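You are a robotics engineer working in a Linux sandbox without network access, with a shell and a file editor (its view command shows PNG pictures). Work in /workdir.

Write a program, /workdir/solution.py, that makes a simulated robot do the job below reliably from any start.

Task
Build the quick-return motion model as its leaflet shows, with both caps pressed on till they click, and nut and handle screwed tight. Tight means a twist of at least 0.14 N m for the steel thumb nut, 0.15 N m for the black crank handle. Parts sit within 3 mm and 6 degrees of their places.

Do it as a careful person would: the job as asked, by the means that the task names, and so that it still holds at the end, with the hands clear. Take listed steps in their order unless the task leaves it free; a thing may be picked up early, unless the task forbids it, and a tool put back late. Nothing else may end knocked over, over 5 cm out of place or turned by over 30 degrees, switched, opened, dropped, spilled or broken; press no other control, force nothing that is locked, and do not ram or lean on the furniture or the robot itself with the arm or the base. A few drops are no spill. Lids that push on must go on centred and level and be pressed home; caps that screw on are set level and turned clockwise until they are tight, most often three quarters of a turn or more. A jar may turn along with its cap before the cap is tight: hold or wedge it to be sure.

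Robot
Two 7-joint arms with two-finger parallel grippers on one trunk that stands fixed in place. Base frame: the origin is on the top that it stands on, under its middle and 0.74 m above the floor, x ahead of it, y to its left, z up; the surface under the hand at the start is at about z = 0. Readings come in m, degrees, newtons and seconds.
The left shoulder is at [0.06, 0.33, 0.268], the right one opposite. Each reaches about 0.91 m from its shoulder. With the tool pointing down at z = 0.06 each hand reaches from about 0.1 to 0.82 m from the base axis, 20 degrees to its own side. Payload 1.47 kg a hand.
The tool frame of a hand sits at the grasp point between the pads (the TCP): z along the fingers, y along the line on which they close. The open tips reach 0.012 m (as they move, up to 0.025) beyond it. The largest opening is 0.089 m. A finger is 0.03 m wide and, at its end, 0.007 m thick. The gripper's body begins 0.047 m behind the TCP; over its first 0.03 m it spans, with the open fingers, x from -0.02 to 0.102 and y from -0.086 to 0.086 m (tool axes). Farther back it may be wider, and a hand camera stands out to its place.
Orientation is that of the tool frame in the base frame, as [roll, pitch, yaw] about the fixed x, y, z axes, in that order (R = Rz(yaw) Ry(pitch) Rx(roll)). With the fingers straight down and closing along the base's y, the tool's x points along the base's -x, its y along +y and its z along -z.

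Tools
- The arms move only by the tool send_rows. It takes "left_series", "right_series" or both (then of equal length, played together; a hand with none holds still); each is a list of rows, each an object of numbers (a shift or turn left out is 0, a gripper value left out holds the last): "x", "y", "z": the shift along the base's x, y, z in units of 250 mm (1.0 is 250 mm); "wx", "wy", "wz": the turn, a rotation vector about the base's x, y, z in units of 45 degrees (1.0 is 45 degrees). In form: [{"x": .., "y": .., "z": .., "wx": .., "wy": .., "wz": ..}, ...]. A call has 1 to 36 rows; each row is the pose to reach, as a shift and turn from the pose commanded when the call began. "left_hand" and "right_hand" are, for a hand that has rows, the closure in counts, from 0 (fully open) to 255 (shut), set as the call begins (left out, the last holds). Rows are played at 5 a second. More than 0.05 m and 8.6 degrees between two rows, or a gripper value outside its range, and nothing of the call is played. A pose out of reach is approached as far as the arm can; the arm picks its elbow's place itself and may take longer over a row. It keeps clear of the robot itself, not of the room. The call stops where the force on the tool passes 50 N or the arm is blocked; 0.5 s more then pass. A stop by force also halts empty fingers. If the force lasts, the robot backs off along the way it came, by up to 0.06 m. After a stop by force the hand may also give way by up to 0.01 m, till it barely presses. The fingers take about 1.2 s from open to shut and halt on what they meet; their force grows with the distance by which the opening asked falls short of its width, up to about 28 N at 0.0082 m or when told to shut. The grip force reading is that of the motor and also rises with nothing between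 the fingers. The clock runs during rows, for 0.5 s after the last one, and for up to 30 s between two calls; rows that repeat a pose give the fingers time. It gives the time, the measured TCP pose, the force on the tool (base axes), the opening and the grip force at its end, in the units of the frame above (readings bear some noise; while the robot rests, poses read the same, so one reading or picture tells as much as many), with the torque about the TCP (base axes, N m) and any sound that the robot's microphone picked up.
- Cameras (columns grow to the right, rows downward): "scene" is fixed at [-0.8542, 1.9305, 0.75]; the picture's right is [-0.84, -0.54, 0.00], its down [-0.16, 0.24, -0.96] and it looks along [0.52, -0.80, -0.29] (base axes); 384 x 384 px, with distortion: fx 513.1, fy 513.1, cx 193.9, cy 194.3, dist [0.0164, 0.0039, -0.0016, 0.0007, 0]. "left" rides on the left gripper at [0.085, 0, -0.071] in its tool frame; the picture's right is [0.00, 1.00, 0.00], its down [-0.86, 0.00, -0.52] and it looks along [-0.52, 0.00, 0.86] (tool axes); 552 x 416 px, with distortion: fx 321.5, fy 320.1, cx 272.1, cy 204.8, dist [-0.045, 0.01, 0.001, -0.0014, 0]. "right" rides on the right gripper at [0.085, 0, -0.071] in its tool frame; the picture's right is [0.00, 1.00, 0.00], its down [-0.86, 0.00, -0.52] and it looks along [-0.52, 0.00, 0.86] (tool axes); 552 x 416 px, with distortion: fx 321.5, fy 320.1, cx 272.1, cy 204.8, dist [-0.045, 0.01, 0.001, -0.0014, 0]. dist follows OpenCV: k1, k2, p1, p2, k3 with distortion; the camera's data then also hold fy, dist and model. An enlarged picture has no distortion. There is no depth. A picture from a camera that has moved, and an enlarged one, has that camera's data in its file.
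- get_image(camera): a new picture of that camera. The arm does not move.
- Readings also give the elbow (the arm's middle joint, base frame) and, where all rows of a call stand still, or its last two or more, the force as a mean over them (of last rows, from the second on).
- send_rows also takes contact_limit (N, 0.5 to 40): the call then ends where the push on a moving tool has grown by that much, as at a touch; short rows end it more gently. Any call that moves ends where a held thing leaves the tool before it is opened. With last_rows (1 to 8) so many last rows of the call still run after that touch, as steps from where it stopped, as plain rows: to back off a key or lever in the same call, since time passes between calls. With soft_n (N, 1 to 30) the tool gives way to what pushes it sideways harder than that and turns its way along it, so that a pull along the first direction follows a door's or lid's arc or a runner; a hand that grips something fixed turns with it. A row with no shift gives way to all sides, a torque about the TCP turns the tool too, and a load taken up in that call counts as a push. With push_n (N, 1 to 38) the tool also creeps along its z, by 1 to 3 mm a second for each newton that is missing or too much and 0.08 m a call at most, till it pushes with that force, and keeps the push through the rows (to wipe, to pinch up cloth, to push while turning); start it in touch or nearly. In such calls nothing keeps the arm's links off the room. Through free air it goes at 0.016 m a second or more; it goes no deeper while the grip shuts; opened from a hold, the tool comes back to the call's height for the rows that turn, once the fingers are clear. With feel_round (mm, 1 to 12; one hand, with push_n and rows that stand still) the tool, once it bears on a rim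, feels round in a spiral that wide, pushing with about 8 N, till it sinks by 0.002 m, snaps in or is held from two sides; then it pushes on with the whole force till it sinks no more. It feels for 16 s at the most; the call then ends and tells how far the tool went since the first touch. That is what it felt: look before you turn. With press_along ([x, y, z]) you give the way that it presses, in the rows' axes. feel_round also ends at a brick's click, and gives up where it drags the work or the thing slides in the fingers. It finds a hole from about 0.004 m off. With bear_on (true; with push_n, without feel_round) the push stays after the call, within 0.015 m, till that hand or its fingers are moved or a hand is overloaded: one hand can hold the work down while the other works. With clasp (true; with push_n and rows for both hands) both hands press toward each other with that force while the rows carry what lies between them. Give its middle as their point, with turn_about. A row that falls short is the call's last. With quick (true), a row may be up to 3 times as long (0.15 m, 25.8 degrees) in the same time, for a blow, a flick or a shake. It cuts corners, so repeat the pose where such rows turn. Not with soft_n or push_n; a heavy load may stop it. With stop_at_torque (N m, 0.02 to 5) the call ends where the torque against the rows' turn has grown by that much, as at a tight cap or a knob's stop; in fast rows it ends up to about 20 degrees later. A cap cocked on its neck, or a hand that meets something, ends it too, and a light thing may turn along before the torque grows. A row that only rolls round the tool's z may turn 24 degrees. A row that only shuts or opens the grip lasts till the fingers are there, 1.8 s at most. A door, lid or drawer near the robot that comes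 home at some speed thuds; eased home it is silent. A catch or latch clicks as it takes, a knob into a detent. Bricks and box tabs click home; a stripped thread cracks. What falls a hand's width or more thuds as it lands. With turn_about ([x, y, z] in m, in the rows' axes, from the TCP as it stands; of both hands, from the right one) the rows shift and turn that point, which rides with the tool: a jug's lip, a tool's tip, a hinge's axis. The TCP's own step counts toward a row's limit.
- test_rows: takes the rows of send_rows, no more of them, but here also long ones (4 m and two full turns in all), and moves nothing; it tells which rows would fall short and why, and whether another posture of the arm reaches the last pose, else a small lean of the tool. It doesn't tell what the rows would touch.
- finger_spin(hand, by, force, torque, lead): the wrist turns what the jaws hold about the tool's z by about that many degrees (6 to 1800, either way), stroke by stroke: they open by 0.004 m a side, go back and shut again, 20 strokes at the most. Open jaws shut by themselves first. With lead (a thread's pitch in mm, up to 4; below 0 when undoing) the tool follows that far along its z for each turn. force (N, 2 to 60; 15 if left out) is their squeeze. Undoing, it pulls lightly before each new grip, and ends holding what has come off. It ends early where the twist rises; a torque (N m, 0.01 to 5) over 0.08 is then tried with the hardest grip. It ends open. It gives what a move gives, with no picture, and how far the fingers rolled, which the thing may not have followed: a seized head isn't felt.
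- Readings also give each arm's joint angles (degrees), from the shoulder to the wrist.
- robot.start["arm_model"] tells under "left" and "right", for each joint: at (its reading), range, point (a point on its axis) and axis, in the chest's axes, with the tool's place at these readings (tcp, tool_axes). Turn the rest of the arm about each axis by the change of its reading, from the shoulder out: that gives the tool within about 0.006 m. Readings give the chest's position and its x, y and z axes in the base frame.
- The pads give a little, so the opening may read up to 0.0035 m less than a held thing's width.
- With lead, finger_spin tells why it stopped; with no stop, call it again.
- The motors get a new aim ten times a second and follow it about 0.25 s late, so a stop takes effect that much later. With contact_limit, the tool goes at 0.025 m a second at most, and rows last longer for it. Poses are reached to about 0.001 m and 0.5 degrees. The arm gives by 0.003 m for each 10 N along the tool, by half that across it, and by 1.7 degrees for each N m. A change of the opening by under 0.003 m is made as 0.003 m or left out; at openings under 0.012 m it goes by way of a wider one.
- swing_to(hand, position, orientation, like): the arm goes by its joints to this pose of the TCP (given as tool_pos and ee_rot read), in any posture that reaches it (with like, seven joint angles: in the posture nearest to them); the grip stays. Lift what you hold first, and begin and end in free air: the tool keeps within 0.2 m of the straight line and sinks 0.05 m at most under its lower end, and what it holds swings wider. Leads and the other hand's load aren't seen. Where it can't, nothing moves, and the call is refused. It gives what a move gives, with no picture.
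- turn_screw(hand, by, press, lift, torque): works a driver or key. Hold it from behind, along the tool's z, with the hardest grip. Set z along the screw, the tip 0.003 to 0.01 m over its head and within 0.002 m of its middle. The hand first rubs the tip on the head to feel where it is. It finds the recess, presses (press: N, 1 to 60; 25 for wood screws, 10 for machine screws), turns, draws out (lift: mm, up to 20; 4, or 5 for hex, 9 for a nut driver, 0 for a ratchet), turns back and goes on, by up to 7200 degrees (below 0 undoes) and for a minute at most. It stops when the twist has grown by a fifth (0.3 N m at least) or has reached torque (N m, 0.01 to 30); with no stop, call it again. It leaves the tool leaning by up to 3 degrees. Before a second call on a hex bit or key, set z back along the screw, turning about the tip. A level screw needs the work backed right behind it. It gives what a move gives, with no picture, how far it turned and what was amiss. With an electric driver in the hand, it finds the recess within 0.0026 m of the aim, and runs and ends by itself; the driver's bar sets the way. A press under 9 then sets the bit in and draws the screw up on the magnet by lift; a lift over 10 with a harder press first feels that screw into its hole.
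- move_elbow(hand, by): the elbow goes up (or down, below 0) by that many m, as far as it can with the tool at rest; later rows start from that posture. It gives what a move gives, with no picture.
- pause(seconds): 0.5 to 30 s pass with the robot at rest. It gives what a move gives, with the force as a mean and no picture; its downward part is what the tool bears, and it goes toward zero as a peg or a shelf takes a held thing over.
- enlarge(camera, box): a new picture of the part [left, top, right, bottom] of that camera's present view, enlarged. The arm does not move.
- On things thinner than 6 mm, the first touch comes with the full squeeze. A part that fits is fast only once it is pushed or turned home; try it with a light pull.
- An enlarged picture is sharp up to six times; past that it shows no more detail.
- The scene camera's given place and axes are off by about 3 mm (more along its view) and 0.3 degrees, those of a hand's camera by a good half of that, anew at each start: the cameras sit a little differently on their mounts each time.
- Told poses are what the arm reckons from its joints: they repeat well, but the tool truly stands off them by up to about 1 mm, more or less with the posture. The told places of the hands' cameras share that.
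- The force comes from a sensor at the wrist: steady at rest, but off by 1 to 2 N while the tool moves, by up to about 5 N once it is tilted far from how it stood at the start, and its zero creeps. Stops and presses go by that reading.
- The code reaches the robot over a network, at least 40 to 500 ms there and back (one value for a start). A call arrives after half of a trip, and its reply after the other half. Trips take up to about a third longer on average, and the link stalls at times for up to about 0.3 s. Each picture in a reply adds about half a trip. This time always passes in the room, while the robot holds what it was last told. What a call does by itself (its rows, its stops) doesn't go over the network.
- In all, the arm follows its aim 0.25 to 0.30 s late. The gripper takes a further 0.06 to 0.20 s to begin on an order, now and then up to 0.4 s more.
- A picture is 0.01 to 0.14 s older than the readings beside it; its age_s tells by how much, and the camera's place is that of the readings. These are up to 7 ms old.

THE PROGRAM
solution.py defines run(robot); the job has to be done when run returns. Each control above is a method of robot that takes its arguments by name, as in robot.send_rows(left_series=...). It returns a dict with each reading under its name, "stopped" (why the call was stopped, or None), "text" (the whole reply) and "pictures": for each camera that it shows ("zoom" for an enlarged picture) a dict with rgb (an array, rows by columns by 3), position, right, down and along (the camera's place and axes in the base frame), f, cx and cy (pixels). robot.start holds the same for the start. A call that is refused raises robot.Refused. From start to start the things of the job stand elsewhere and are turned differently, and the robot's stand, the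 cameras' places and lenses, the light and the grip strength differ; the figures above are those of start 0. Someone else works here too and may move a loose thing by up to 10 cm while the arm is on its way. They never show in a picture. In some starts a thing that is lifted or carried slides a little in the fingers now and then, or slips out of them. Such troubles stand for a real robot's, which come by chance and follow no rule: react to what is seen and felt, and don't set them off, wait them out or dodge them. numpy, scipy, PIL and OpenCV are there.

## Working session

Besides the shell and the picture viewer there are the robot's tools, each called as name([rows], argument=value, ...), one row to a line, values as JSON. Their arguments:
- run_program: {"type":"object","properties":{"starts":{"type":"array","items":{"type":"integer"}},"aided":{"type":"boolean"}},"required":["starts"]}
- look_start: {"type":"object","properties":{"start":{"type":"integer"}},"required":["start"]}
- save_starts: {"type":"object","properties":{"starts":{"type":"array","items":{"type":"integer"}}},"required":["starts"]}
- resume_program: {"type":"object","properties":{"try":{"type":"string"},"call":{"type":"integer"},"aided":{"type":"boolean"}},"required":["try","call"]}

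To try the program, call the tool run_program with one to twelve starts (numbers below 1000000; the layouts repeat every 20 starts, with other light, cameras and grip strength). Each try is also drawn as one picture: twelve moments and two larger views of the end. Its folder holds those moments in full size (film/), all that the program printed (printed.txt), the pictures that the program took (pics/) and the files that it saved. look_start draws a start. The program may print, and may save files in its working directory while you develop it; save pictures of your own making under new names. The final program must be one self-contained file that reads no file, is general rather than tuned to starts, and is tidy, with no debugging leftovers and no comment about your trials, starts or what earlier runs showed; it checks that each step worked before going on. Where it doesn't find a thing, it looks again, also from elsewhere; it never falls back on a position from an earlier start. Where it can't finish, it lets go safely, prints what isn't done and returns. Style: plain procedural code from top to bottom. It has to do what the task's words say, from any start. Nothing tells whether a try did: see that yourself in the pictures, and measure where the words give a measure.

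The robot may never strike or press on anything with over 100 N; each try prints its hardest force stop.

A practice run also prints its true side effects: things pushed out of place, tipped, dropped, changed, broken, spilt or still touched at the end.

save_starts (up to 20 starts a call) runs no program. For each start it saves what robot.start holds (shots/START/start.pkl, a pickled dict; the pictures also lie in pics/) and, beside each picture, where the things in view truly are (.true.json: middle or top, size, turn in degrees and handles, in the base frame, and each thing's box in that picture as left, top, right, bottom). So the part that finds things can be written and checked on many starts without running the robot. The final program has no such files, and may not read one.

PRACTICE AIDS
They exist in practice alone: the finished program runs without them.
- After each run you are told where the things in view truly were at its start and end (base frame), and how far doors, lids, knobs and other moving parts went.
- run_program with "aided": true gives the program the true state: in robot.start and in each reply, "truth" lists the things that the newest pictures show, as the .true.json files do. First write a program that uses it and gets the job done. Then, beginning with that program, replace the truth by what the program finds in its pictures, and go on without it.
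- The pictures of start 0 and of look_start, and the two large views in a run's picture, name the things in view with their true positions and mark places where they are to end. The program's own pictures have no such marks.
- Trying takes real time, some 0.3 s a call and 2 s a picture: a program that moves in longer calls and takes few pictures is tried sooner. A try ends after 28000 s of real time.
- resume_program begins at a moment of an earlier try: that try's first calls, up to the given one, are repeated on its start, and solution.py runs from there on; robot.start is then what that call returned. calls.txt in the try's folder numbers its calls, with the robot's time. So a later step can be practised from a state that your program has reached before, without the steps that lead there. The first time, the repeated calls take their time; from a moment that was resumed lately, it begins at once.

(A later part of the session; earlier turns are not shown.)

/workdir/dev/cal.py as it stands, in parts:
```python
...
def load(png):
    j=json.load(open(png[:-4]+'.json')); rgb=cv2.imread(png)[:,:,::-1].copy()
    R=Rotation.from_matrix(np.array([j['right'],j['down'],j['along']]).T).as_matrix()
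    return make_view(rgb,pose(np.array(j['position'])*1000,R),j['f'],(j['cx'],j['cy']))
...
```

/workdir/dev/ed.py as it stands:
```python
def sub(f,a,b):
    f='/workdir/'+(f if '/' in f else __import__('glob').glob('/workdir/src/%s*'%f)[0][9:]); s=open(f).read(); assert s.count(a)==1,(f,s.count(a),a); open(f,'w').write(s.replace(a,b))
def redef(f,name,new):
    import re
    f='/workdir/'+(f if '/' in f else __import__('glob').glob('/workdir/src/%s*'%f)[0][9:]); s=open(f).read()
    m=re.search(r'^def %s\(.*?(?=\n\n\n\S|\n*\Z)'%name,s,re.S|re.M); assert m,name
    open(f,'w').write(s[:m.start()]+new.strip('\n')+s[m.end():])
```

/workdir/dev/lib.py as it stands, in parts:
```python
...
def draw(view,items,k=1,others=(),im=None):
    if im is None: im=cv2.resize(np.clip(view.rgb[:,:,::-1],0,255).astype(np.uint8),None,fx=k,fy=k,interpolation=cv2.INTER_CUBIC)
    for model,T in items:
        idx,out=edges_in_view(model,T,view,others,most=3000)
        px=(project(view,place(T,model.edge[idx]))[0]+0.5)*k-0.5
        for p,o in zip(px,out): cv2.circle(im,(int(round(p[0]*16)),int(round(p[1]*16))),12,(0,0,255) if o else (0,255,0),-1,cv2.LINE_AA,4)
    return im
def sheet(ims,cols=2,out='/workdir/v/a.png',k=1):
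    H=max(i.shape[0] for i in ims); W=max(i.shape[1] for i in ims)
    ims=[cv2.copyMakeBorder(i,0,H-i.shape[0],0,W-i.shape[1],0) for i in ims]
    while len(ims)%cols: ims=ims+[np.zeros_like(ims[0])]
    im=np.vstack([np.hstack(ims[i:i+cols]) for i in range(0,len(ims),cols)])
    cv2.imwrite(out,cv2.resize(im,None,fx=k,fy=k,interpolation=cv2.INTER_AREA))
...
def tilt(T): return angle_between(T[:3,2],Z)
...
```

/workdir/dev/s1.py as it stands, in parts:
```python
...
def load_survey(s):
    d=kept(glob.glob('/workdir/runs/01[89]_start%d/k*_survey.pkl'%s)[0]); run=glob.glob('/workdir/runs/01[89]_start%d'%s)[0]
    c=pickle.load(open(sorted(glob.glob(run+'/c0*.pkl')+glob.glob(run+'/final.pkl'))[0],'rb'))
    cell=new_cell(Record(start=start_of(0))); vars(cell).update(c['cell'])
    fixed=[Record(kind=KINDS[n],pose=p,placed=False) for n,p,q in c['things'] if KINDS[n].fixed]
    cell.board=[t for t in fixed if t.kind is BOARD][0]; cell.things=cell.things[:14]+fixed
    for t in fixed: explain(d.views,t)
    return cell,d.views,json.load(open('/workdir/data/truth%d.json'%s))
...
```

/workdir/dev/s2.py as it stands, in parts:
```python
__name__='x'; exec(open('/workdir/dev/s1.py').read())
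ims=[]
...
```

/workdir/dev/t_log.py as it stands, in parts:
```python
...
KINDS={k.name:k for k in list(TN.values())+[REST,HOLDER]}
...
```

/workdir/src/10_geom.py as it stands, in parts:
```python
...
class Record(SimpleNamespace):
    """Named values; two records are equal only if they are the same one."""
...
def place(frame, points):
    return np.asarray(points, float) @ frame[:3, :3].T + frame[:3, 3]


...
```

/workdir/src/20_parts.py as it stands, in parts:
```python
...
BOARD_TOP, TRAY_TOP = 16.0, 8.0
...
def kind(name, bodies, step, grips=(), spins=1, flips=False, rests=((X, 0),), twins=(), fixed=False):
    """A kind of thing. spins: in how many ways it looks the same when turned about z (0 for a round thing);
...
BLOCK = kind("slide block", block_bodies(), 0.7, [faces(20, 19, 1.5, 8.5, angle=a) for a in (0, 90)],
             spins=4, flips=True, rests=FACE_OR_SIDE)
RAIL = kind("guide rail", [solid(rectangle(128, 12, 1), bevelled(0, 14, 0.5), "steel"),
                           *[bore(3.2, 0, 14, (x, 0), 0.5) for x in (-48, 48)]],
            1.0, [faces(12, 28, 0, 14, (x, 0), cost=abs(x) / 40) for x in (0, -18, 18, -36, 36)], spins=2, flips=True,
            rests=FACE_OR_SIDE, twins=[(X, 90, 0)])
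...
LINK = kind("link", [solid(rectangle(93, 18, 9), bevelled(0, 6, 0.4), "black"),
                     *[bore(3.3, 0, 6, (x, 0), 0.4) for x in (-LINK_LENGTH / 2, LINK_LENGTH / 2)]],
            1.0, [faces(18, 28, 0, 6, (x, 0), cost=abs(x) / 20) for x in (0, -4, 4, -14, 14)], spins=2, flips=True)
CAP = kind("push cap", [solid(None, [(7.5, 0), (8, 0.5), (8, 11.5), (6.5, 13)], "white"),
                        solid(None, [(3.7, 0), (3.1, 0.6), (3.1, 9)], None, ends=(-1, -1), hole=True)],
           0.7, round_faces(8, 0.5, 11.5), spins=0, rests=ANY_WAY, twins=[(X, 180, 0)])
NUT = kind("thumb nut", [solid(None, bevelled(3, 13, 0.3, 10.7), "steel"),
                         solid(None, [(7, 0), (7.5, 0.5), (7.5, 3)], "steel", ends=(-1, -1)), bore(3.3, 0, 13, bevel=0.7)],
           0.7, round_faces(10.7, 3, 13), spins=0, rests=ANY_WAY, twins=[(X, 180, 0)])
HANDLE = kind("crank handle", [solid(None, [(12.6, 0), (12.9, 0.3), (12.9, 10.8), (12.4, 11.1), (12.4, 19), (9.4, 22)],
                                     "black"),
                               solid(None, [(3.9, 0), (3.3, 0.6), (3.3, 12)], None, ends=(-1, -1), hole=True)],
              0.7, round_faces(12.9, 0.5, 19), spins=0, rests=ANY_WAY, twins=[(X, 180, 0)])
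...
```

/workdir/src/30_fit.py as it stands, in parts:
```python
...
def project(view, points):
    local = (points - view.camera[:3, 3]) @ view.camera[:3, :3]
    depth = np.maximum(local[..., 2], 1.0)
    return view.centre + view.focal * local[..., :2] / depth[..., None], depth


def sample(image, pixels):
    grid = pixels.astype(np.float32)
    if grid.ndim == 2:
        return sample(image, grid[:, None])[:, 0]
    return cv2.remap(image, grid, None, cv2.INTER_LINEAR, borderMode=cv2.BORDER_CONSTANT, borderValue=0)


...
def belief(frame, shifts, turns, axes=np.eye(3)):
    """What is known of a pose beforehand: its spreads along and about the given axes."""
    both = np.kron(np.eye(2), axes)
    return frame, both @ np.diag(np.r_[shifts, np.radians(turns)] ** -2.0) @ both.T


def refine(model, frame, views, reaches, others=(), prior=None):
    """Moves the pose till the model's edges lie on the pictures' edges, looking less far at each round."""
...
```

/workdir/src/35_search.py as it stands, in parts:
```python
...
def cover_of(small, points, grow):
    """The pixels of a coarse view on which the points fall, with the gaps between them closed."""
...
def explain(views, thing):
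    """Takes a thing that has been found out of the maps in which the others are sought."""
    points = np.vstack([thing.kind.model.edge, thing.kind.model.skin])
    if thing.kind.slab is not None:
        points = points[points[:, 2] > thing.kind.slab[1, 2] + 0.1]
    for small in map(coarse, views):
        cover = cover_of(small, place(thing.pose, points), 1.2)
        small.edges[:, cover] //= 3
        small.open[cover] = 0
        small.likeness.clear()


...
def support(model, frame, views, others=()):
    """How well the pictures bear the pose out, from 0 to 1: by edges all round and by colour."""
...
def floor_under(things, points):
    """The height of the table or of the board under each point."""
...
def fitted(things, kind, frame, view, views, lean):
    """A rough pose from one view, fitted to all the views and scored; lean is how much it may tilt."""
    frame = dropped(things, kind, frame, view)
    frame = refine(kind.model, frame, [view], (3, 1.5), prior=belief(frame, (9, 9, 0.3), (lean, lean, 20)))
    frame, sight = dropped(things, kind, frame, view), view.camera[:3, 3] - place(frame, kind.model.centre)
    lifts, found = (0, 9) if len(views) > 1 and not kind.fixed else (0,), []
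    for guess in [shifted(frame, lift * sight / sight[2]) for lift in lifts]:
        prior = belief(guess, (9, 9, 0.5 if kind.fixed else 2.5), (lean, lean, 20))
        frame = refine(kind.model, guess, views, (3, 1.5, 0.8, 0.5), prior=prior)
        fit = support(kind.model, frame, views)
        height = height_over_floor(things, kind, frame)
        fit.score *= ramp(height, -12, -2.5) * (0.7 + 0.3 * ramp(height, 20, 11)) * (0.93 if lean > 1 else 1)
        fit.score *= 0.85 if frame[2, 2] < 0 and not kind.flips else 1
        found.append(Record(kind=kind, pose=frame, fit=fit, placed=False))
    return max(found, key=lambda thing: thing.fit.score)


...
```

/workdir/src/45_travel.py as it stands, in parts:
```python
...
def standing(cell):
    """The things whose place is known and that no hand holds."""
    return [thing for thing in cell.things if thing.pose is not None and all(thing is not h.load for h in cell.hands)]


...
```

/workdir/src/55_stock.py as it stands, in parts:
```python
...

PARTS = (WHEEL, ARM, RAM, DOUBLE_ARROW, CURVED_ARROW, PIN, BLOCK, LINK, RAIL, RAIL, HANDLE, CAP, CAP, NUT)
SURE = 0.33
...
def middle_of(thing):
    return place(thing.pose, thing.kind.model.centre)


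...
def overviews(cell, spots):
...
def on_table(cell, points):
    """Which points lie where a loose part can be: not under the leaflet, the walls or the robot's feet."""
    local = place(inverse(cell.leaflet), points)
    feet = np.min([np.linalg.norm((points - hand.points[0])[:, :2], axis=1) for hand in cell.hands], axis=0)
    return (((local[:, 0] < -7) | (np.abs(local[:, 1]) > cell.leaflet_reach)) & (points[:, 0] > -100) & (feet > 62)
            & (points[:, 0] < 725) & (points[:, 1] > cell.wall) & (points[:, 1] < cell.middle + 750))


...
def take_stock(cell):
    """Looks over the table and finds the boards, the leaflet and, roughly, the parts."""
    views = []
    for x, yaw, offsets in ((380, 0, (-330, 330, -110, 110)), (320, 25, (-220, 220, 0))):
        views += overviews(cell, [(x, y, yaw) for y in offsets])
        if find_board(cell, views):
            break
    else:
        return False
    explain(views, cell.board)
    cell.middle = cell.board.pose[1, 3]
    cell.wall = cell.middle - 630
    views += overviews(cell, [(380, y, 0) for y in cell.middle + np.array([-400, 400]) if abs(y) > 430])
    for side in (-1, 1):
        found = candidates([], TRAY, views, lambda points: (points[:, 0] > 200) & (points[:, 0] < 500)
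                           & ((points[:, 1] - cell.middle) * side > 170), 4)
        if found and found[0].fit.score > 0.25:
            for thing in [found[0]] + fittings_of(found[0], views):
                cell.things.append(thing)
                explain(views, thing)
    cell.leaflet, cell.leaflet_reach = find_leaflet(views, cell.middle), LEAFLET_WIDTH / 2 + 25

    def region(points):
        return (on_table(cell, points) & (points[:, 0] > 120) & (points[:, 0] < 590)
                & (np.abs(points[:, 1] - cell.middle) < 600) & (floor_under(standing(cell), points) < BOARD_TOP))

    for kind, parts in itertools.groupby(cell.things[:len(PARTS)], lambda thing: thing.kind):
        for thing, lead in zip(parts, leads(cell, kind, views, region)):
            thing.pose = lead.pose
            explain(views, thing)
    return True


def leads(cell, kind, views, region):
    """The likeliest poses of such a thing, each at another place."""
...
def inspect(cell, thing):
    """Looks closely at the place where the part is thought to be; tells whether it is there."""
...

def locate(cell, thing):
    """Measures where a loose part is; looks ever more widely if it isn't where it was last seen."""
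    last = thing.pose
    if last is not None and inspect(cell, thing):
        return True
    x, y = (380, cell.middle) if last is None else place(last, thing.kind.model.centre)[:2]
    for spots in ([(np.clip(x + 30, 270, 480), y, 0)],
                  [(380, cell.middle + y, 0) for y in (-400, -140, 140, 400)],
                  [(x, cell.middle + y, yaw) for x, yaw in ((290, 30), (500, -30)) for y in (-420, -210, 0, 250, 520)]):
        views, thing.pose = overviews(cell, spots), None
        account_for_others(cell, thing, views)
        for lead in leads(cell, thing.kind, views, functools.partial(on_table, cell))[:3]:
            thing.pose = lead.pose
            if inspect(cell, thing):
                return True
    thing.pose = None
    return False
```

View /workdir/v/a.png

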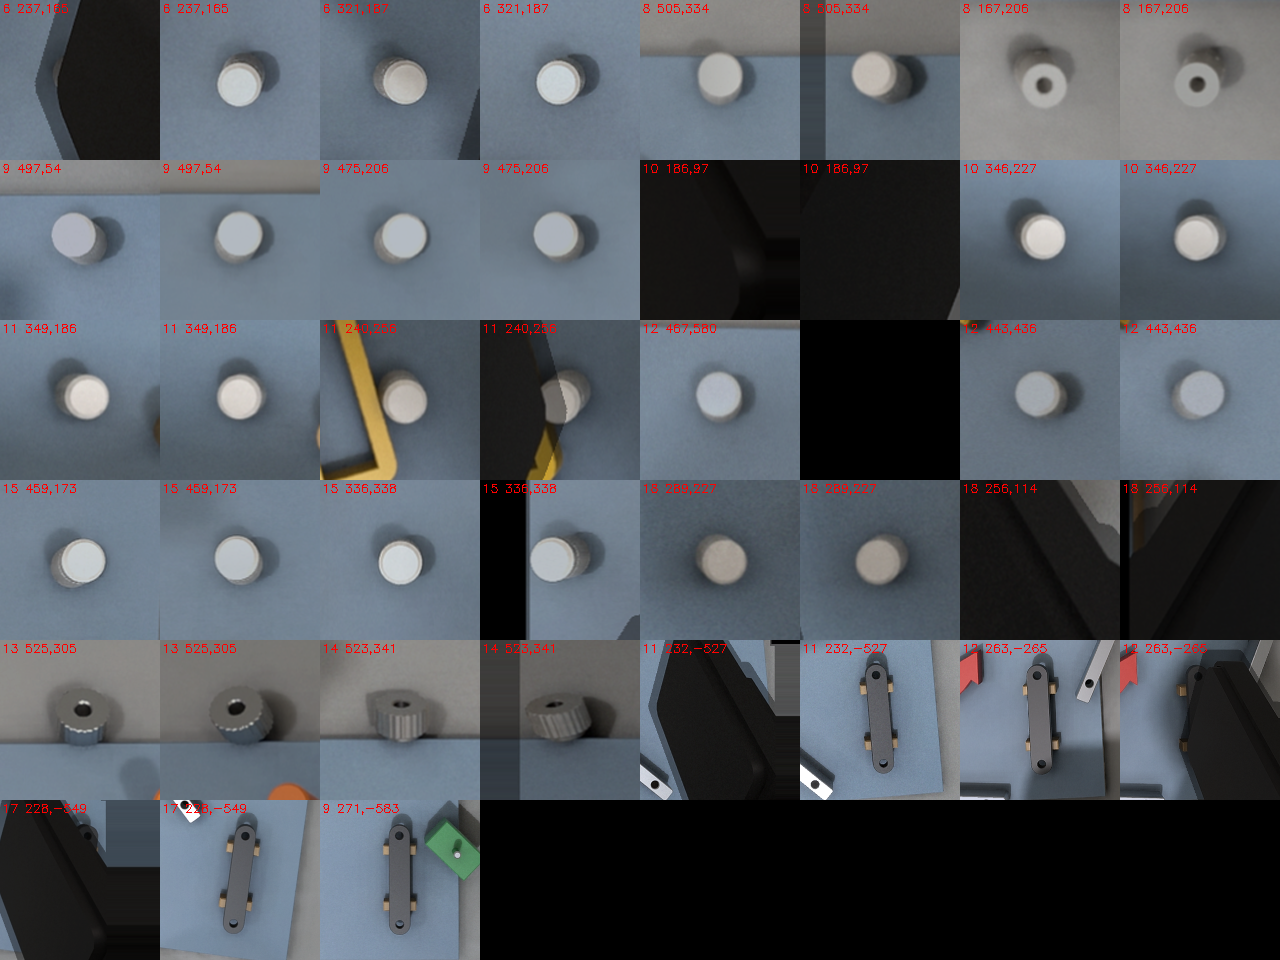

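```bash
cd /workdir; cat > dev/s3.py <<'E'
__name__='x'; exec(open('/workdir/dev/s1.py').read())
ims=[]
for a in sys.argv[1:]:
    s,name=a.split(':'); cell,views,ts=load_survey(int(s)); kind=[k for k in PARTS if name in k.name][0]
    def region(points):
        return (on_table(cell, points) & (points[:, 0] > 120) & (points[:, 0] < 590) & (np.abs(points[:, 1] - cell.middle) < 600) & (floor_under(standing(cell), points) < BOARD_TOP))
    fin=pickle.load(open(glob.glob('/workdir/runs/01[89]_start%s/final.pkl'%s)[0],'rb'))['things']
    for n,p,q in fin[:14]:
        if KINDS[n] not in (kind,): explain(views,Record(kind=KINDS[n],pose=p))
    L=leads(cell,kind,views,region)[:3]
    for n,p,q in fin:
        if KINDS[n] is kind: L.append(Record(kind=kind,pose=p,fit=support(kind.model,refine(kind.model,p,views,(2,1,.5),prior=belief(p,(2,2,2),(2,2,2))),views)))
    for l in (L+L)[:4] if len(L)<5 else L[1:]:
        c=middle_of(l); R=kind.model.radius+15
        v=max(views,key=lambda v:sample(v.free,project(v,place(l.pose,kind.cloud[::20]))[0]).mean()); p,dep=project(v,c); r=int(R*v.focal/dep)
        im=cv2.resize(cv2.getRectSubPix(draw(v,[(kind.model,l.pose)],2),(4*r,4*r),(float(p[0]*2),float(p[1]*2))),(160,160))
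        cv2.putText(im,'%s %d,%d,%d t%d'%(s,*c,tilt(l.pose)),(2,12),0,0.4,(255,0,255),1); cv2.putText(im,'e%.2f c%.2f s%.2f'%(l.fit.edges,l.fit.colour,l.fit.score),(2,154),0,0.4,(255,0,255),1); ims.append(im)
sheet(ims,8)
E
python3 dev/s3.py 13:nut 14:nut 12:nut 16:nut 6:cap 8:cap 9:cap 11:cap 12:cap 12:link 17:link 11:link
```

```text
(no output)
```

View /workdir/v/a.png

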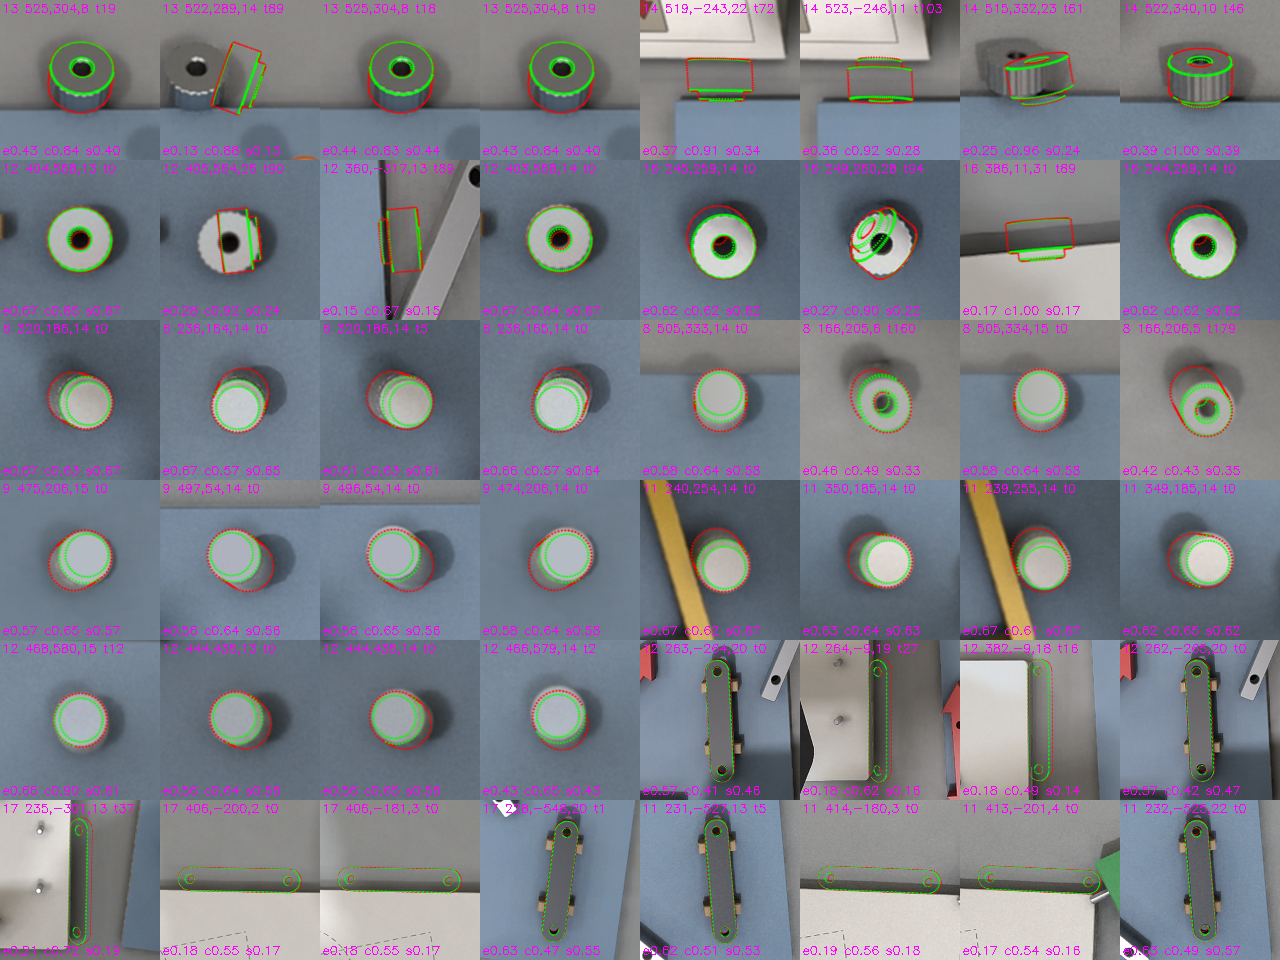

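```bash
cd /workdir; python3 - <<'E'
import sys; sys.path.insert(0,'/workdir/dev')
from ed import *
sub('55','''    for kind, parts in itertools.groupby(cell.things[:len(PARTS)], lambda thing: thing.kind):
        for thing, lead in zip(parts, leads(cell, kind, views, region)):
            thing.pose = lead.pose
            explain(views, thing)
    return True
''','''    for least in (0.45, 0.38):
        for kind, parts in itertools.groupby([thing for thing in cell.things if thing.pose is None], lambda thing: thing.kind):
            for thing, lead in zip(parts, leads(cell, kind, views, region)):
                if min(lead.fit.score, support(kind.model, lead.pose, views).score) > least:
                    thing.pose = lead.pose
                    explain(views, thing)
    for thing in cell.things:
        if thing.pose is None and not follow_leads(cell, thing, views, region):
            locate(cell, thing)
    return True
''')
sub('55','''    views += overviews(cell, [(380, y, 0) for y in cell.middle + np.array([-400, 400]) if abs(y) > 430])
''','''    more = overviews(cell, [(380, y, 0) for y in cell.middle + np.array([-400, 400]) if abs(y) > 430]
                     + [(290, cell.middle + y, 0) for y in (-430, 430, -190, 190)])
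    views += more
    explain(views, cell.board)
''')
sub('55','''    explain(views, cell.board)
    cell.middle''','''    cell.middle''')
sub('55','''    more = overviews(cell, [(380, y, 0) for y in cell.middle + np.array([-400, 400]) if abs(y) > 430]
                     + [(290, cell.middle + y, 0) for y in (-430, 430, -190, 190)])
    views += more
''','''    views += overviews(cell, [(380, y, 0) for y in cell.middle + np.array([-400, 400]) if abs(y) > 430]
                       + [(290, cell.middle + y, 0) for y in (-430, 430, -190, 190)])
''')
sub('55','''        for lead in leads(cell, thing.kind, views, functools.partial(on_table, cell))[:3]:
            thing.pose = lead.pose
            if inspect(cell, thing):
                return True
    thing.pose = None
    return False''','''        if follow_leads(cell, thing, views, functools.partial(on_table, cell)):
            return True
    return False''')
sub('55','''def locate(''','''def follow_leads(cell, thing, views, region):
    """Inspects the places where the views suggest that the part is; tells whether it was at one of them."""
    for lead in leads(cell, thing.kind, views, region)[:4]:
        thing.pose = lead.pose
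        if inspect(cell, thing):
            explain(views, thing)
            return True
    thing.pose = None
    return False


def locate(''')
sub('55','PIN, BLOCK, LINK, RAIL, RAIL, HANDLE, CAP, CAP, NUT)','PIN, BLOCK, RAIL, RAIL, LINK, HANDLE, CAP, CAP, NUT)')
sub('35','''    points = np.vstack([thing.kind.model.edge, thing.kind.model.skin])
    if thing.kind.slab is not None:
        points = points[points[:, 2] > thing.kind.slab[1, 2] + 0.1]
    for small in map(coarse, views):
        cover = cover_of(small, place(thing.pose, points), 1.2)
        small.edges[:, cover] //= 3
        small.open[cover] = 0
''','''    model, slab = thing.kind.model, thing.kind.slab
    points = np.vstack([model.edge, model.skin])
    points = points if slab is None else points[points[:, 2] > slab[1, 2] + 0.1]
    for small in map(coarse, views):
        cover = cover_of(small, place(thing.pose, points), 1.2)
        small.edges[:, cover] //= 3
        if slab is not None:
            small.edges[:, cover_of(small, place(thing.pose, model.edge), 2.5)] //= 2
        small.open[cover] = 0
''')
sub('35','(0, 9) if len(views) > 1 and not kind.fixed else (0,), []','(0,) if kind.fixed else (0, 9), []')
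E
cat > dev/s4.py <<'E'
__name__='x'; exec(open('/workdir/dev/s1.py').read())
for s in map(int,sys.argv[1:]):
    cell,views,ts=load_survey(s); t0=time.time()
    fin=pickle.load(open(sorted(glob.glob('/workdir/runs/01[89]_start%d/*.pkl'%s))[0],'rb'))['things']
    def region(points):
        return (on_table(cell, points) & (points[:, 0] > 120) & (points[:, 0] < 590) & (np.abs(points[:, 1] - cell.middle) < 600) & (floor_under(standing(cell), points) < BOARD_TOP))
    out=[]
    for least in (0.45, 0.38):
        for kind, parts in itertools.groupby([thing for thing in cell.things if thing.pose is None], lambda thing: thing.kind):
            for thing, lead in zip(parts, leads(cell, kind, views, region)):
                if min(lead.fit.score, support(kind.model, lead.pose, views).score) > least:
                    thing.pose = lead.pose; explain(views, thing)
                    e=min(np.linalg.norm(middle_of(thing)-place(p,kind.model.centre)) for n,p,q in fin if n==kind.name and p is not None)
                    if e>5: out.append('OFF %s %.0f s%.2f'%(kind.name,e,lead.fit.score))
    for thing in cell.things:
        if thing.pose is None:
            L=leads(cell,thing.kind,views,region)[:4]
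            out.append('MISS %s %s'%(thing.kind.name,[(round(l.fit.score,2),int(min(np.linalg.norm(middle_of(l)-place(p,l.kind.model.centre)) for n,p,q in fin if n==l.kind.name))) for l in L]))
    print(s,'%.0fs'%(time.time()-t0),*out)
E
(python3 dev/s4.py 6 7 8 9 10 11 12 > v/o1.txt &  python3 dev/s4.py 13 14 15 16 17 18 19 > v/o2.txt; wait); cat v/o1.txt v/o2.txt | sed 's/np.float[0-9]*//g'
```

```text
6 28s OFF slide block 9 s0.56
7 23s OFF push cap 10 s0.54
8 44s MISS slide block [((0.25), 3)] MISS push cap [((0.33), 1), ((0.22), 574), ((0.12), 420)]
9 26s
10 28s
11 32s MISS ram [((0.34), 4), ((0.32), 14), ((0.21), 29), ((0.2), 22)]
12 27s MISS slotted arm [((0.25), 9), ((0.22), 14), ((0.22), 16), ((0.16), 35)]
13 26s OFF ram 13 s0.53
14 44s MISS thumb nut [((0.28), 587), ((0.24), 17), ((0.23), 9), ((0.17), 15)]
15 25s OFF guide rail 159 s0.59
16 26s
17 23s
18 32s
19 26s
```

```bash
cd /workdir && ls && wc -l src/* && cat dev/conf.py && cat dev/build.sh
```

```text
__pycache__
data
dev
mont.py
pics
runs
shots
solution.py
src
start0
tab.py
v
   217 src/10_geom.py
   133 src/20_parts.py
   141 src/30_fit.py
   330 src/35_search.py
   192 src/40_arm.py
   131 src/45_travel.py
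   122 src/50_look.py
   225 src/55_stock.py
   165 src/60_grasp.py
   118 src/65_handle.py
   244 src/70_job.py
  2018 total
DEV.resume='/workdir/runs/019_start15/c0132.pkl'
#!/bin/bash
cd /workdir; cat src/*.py "$@" > solution.py; python3 -m py_compile solution.py && wc -l solution.py
```

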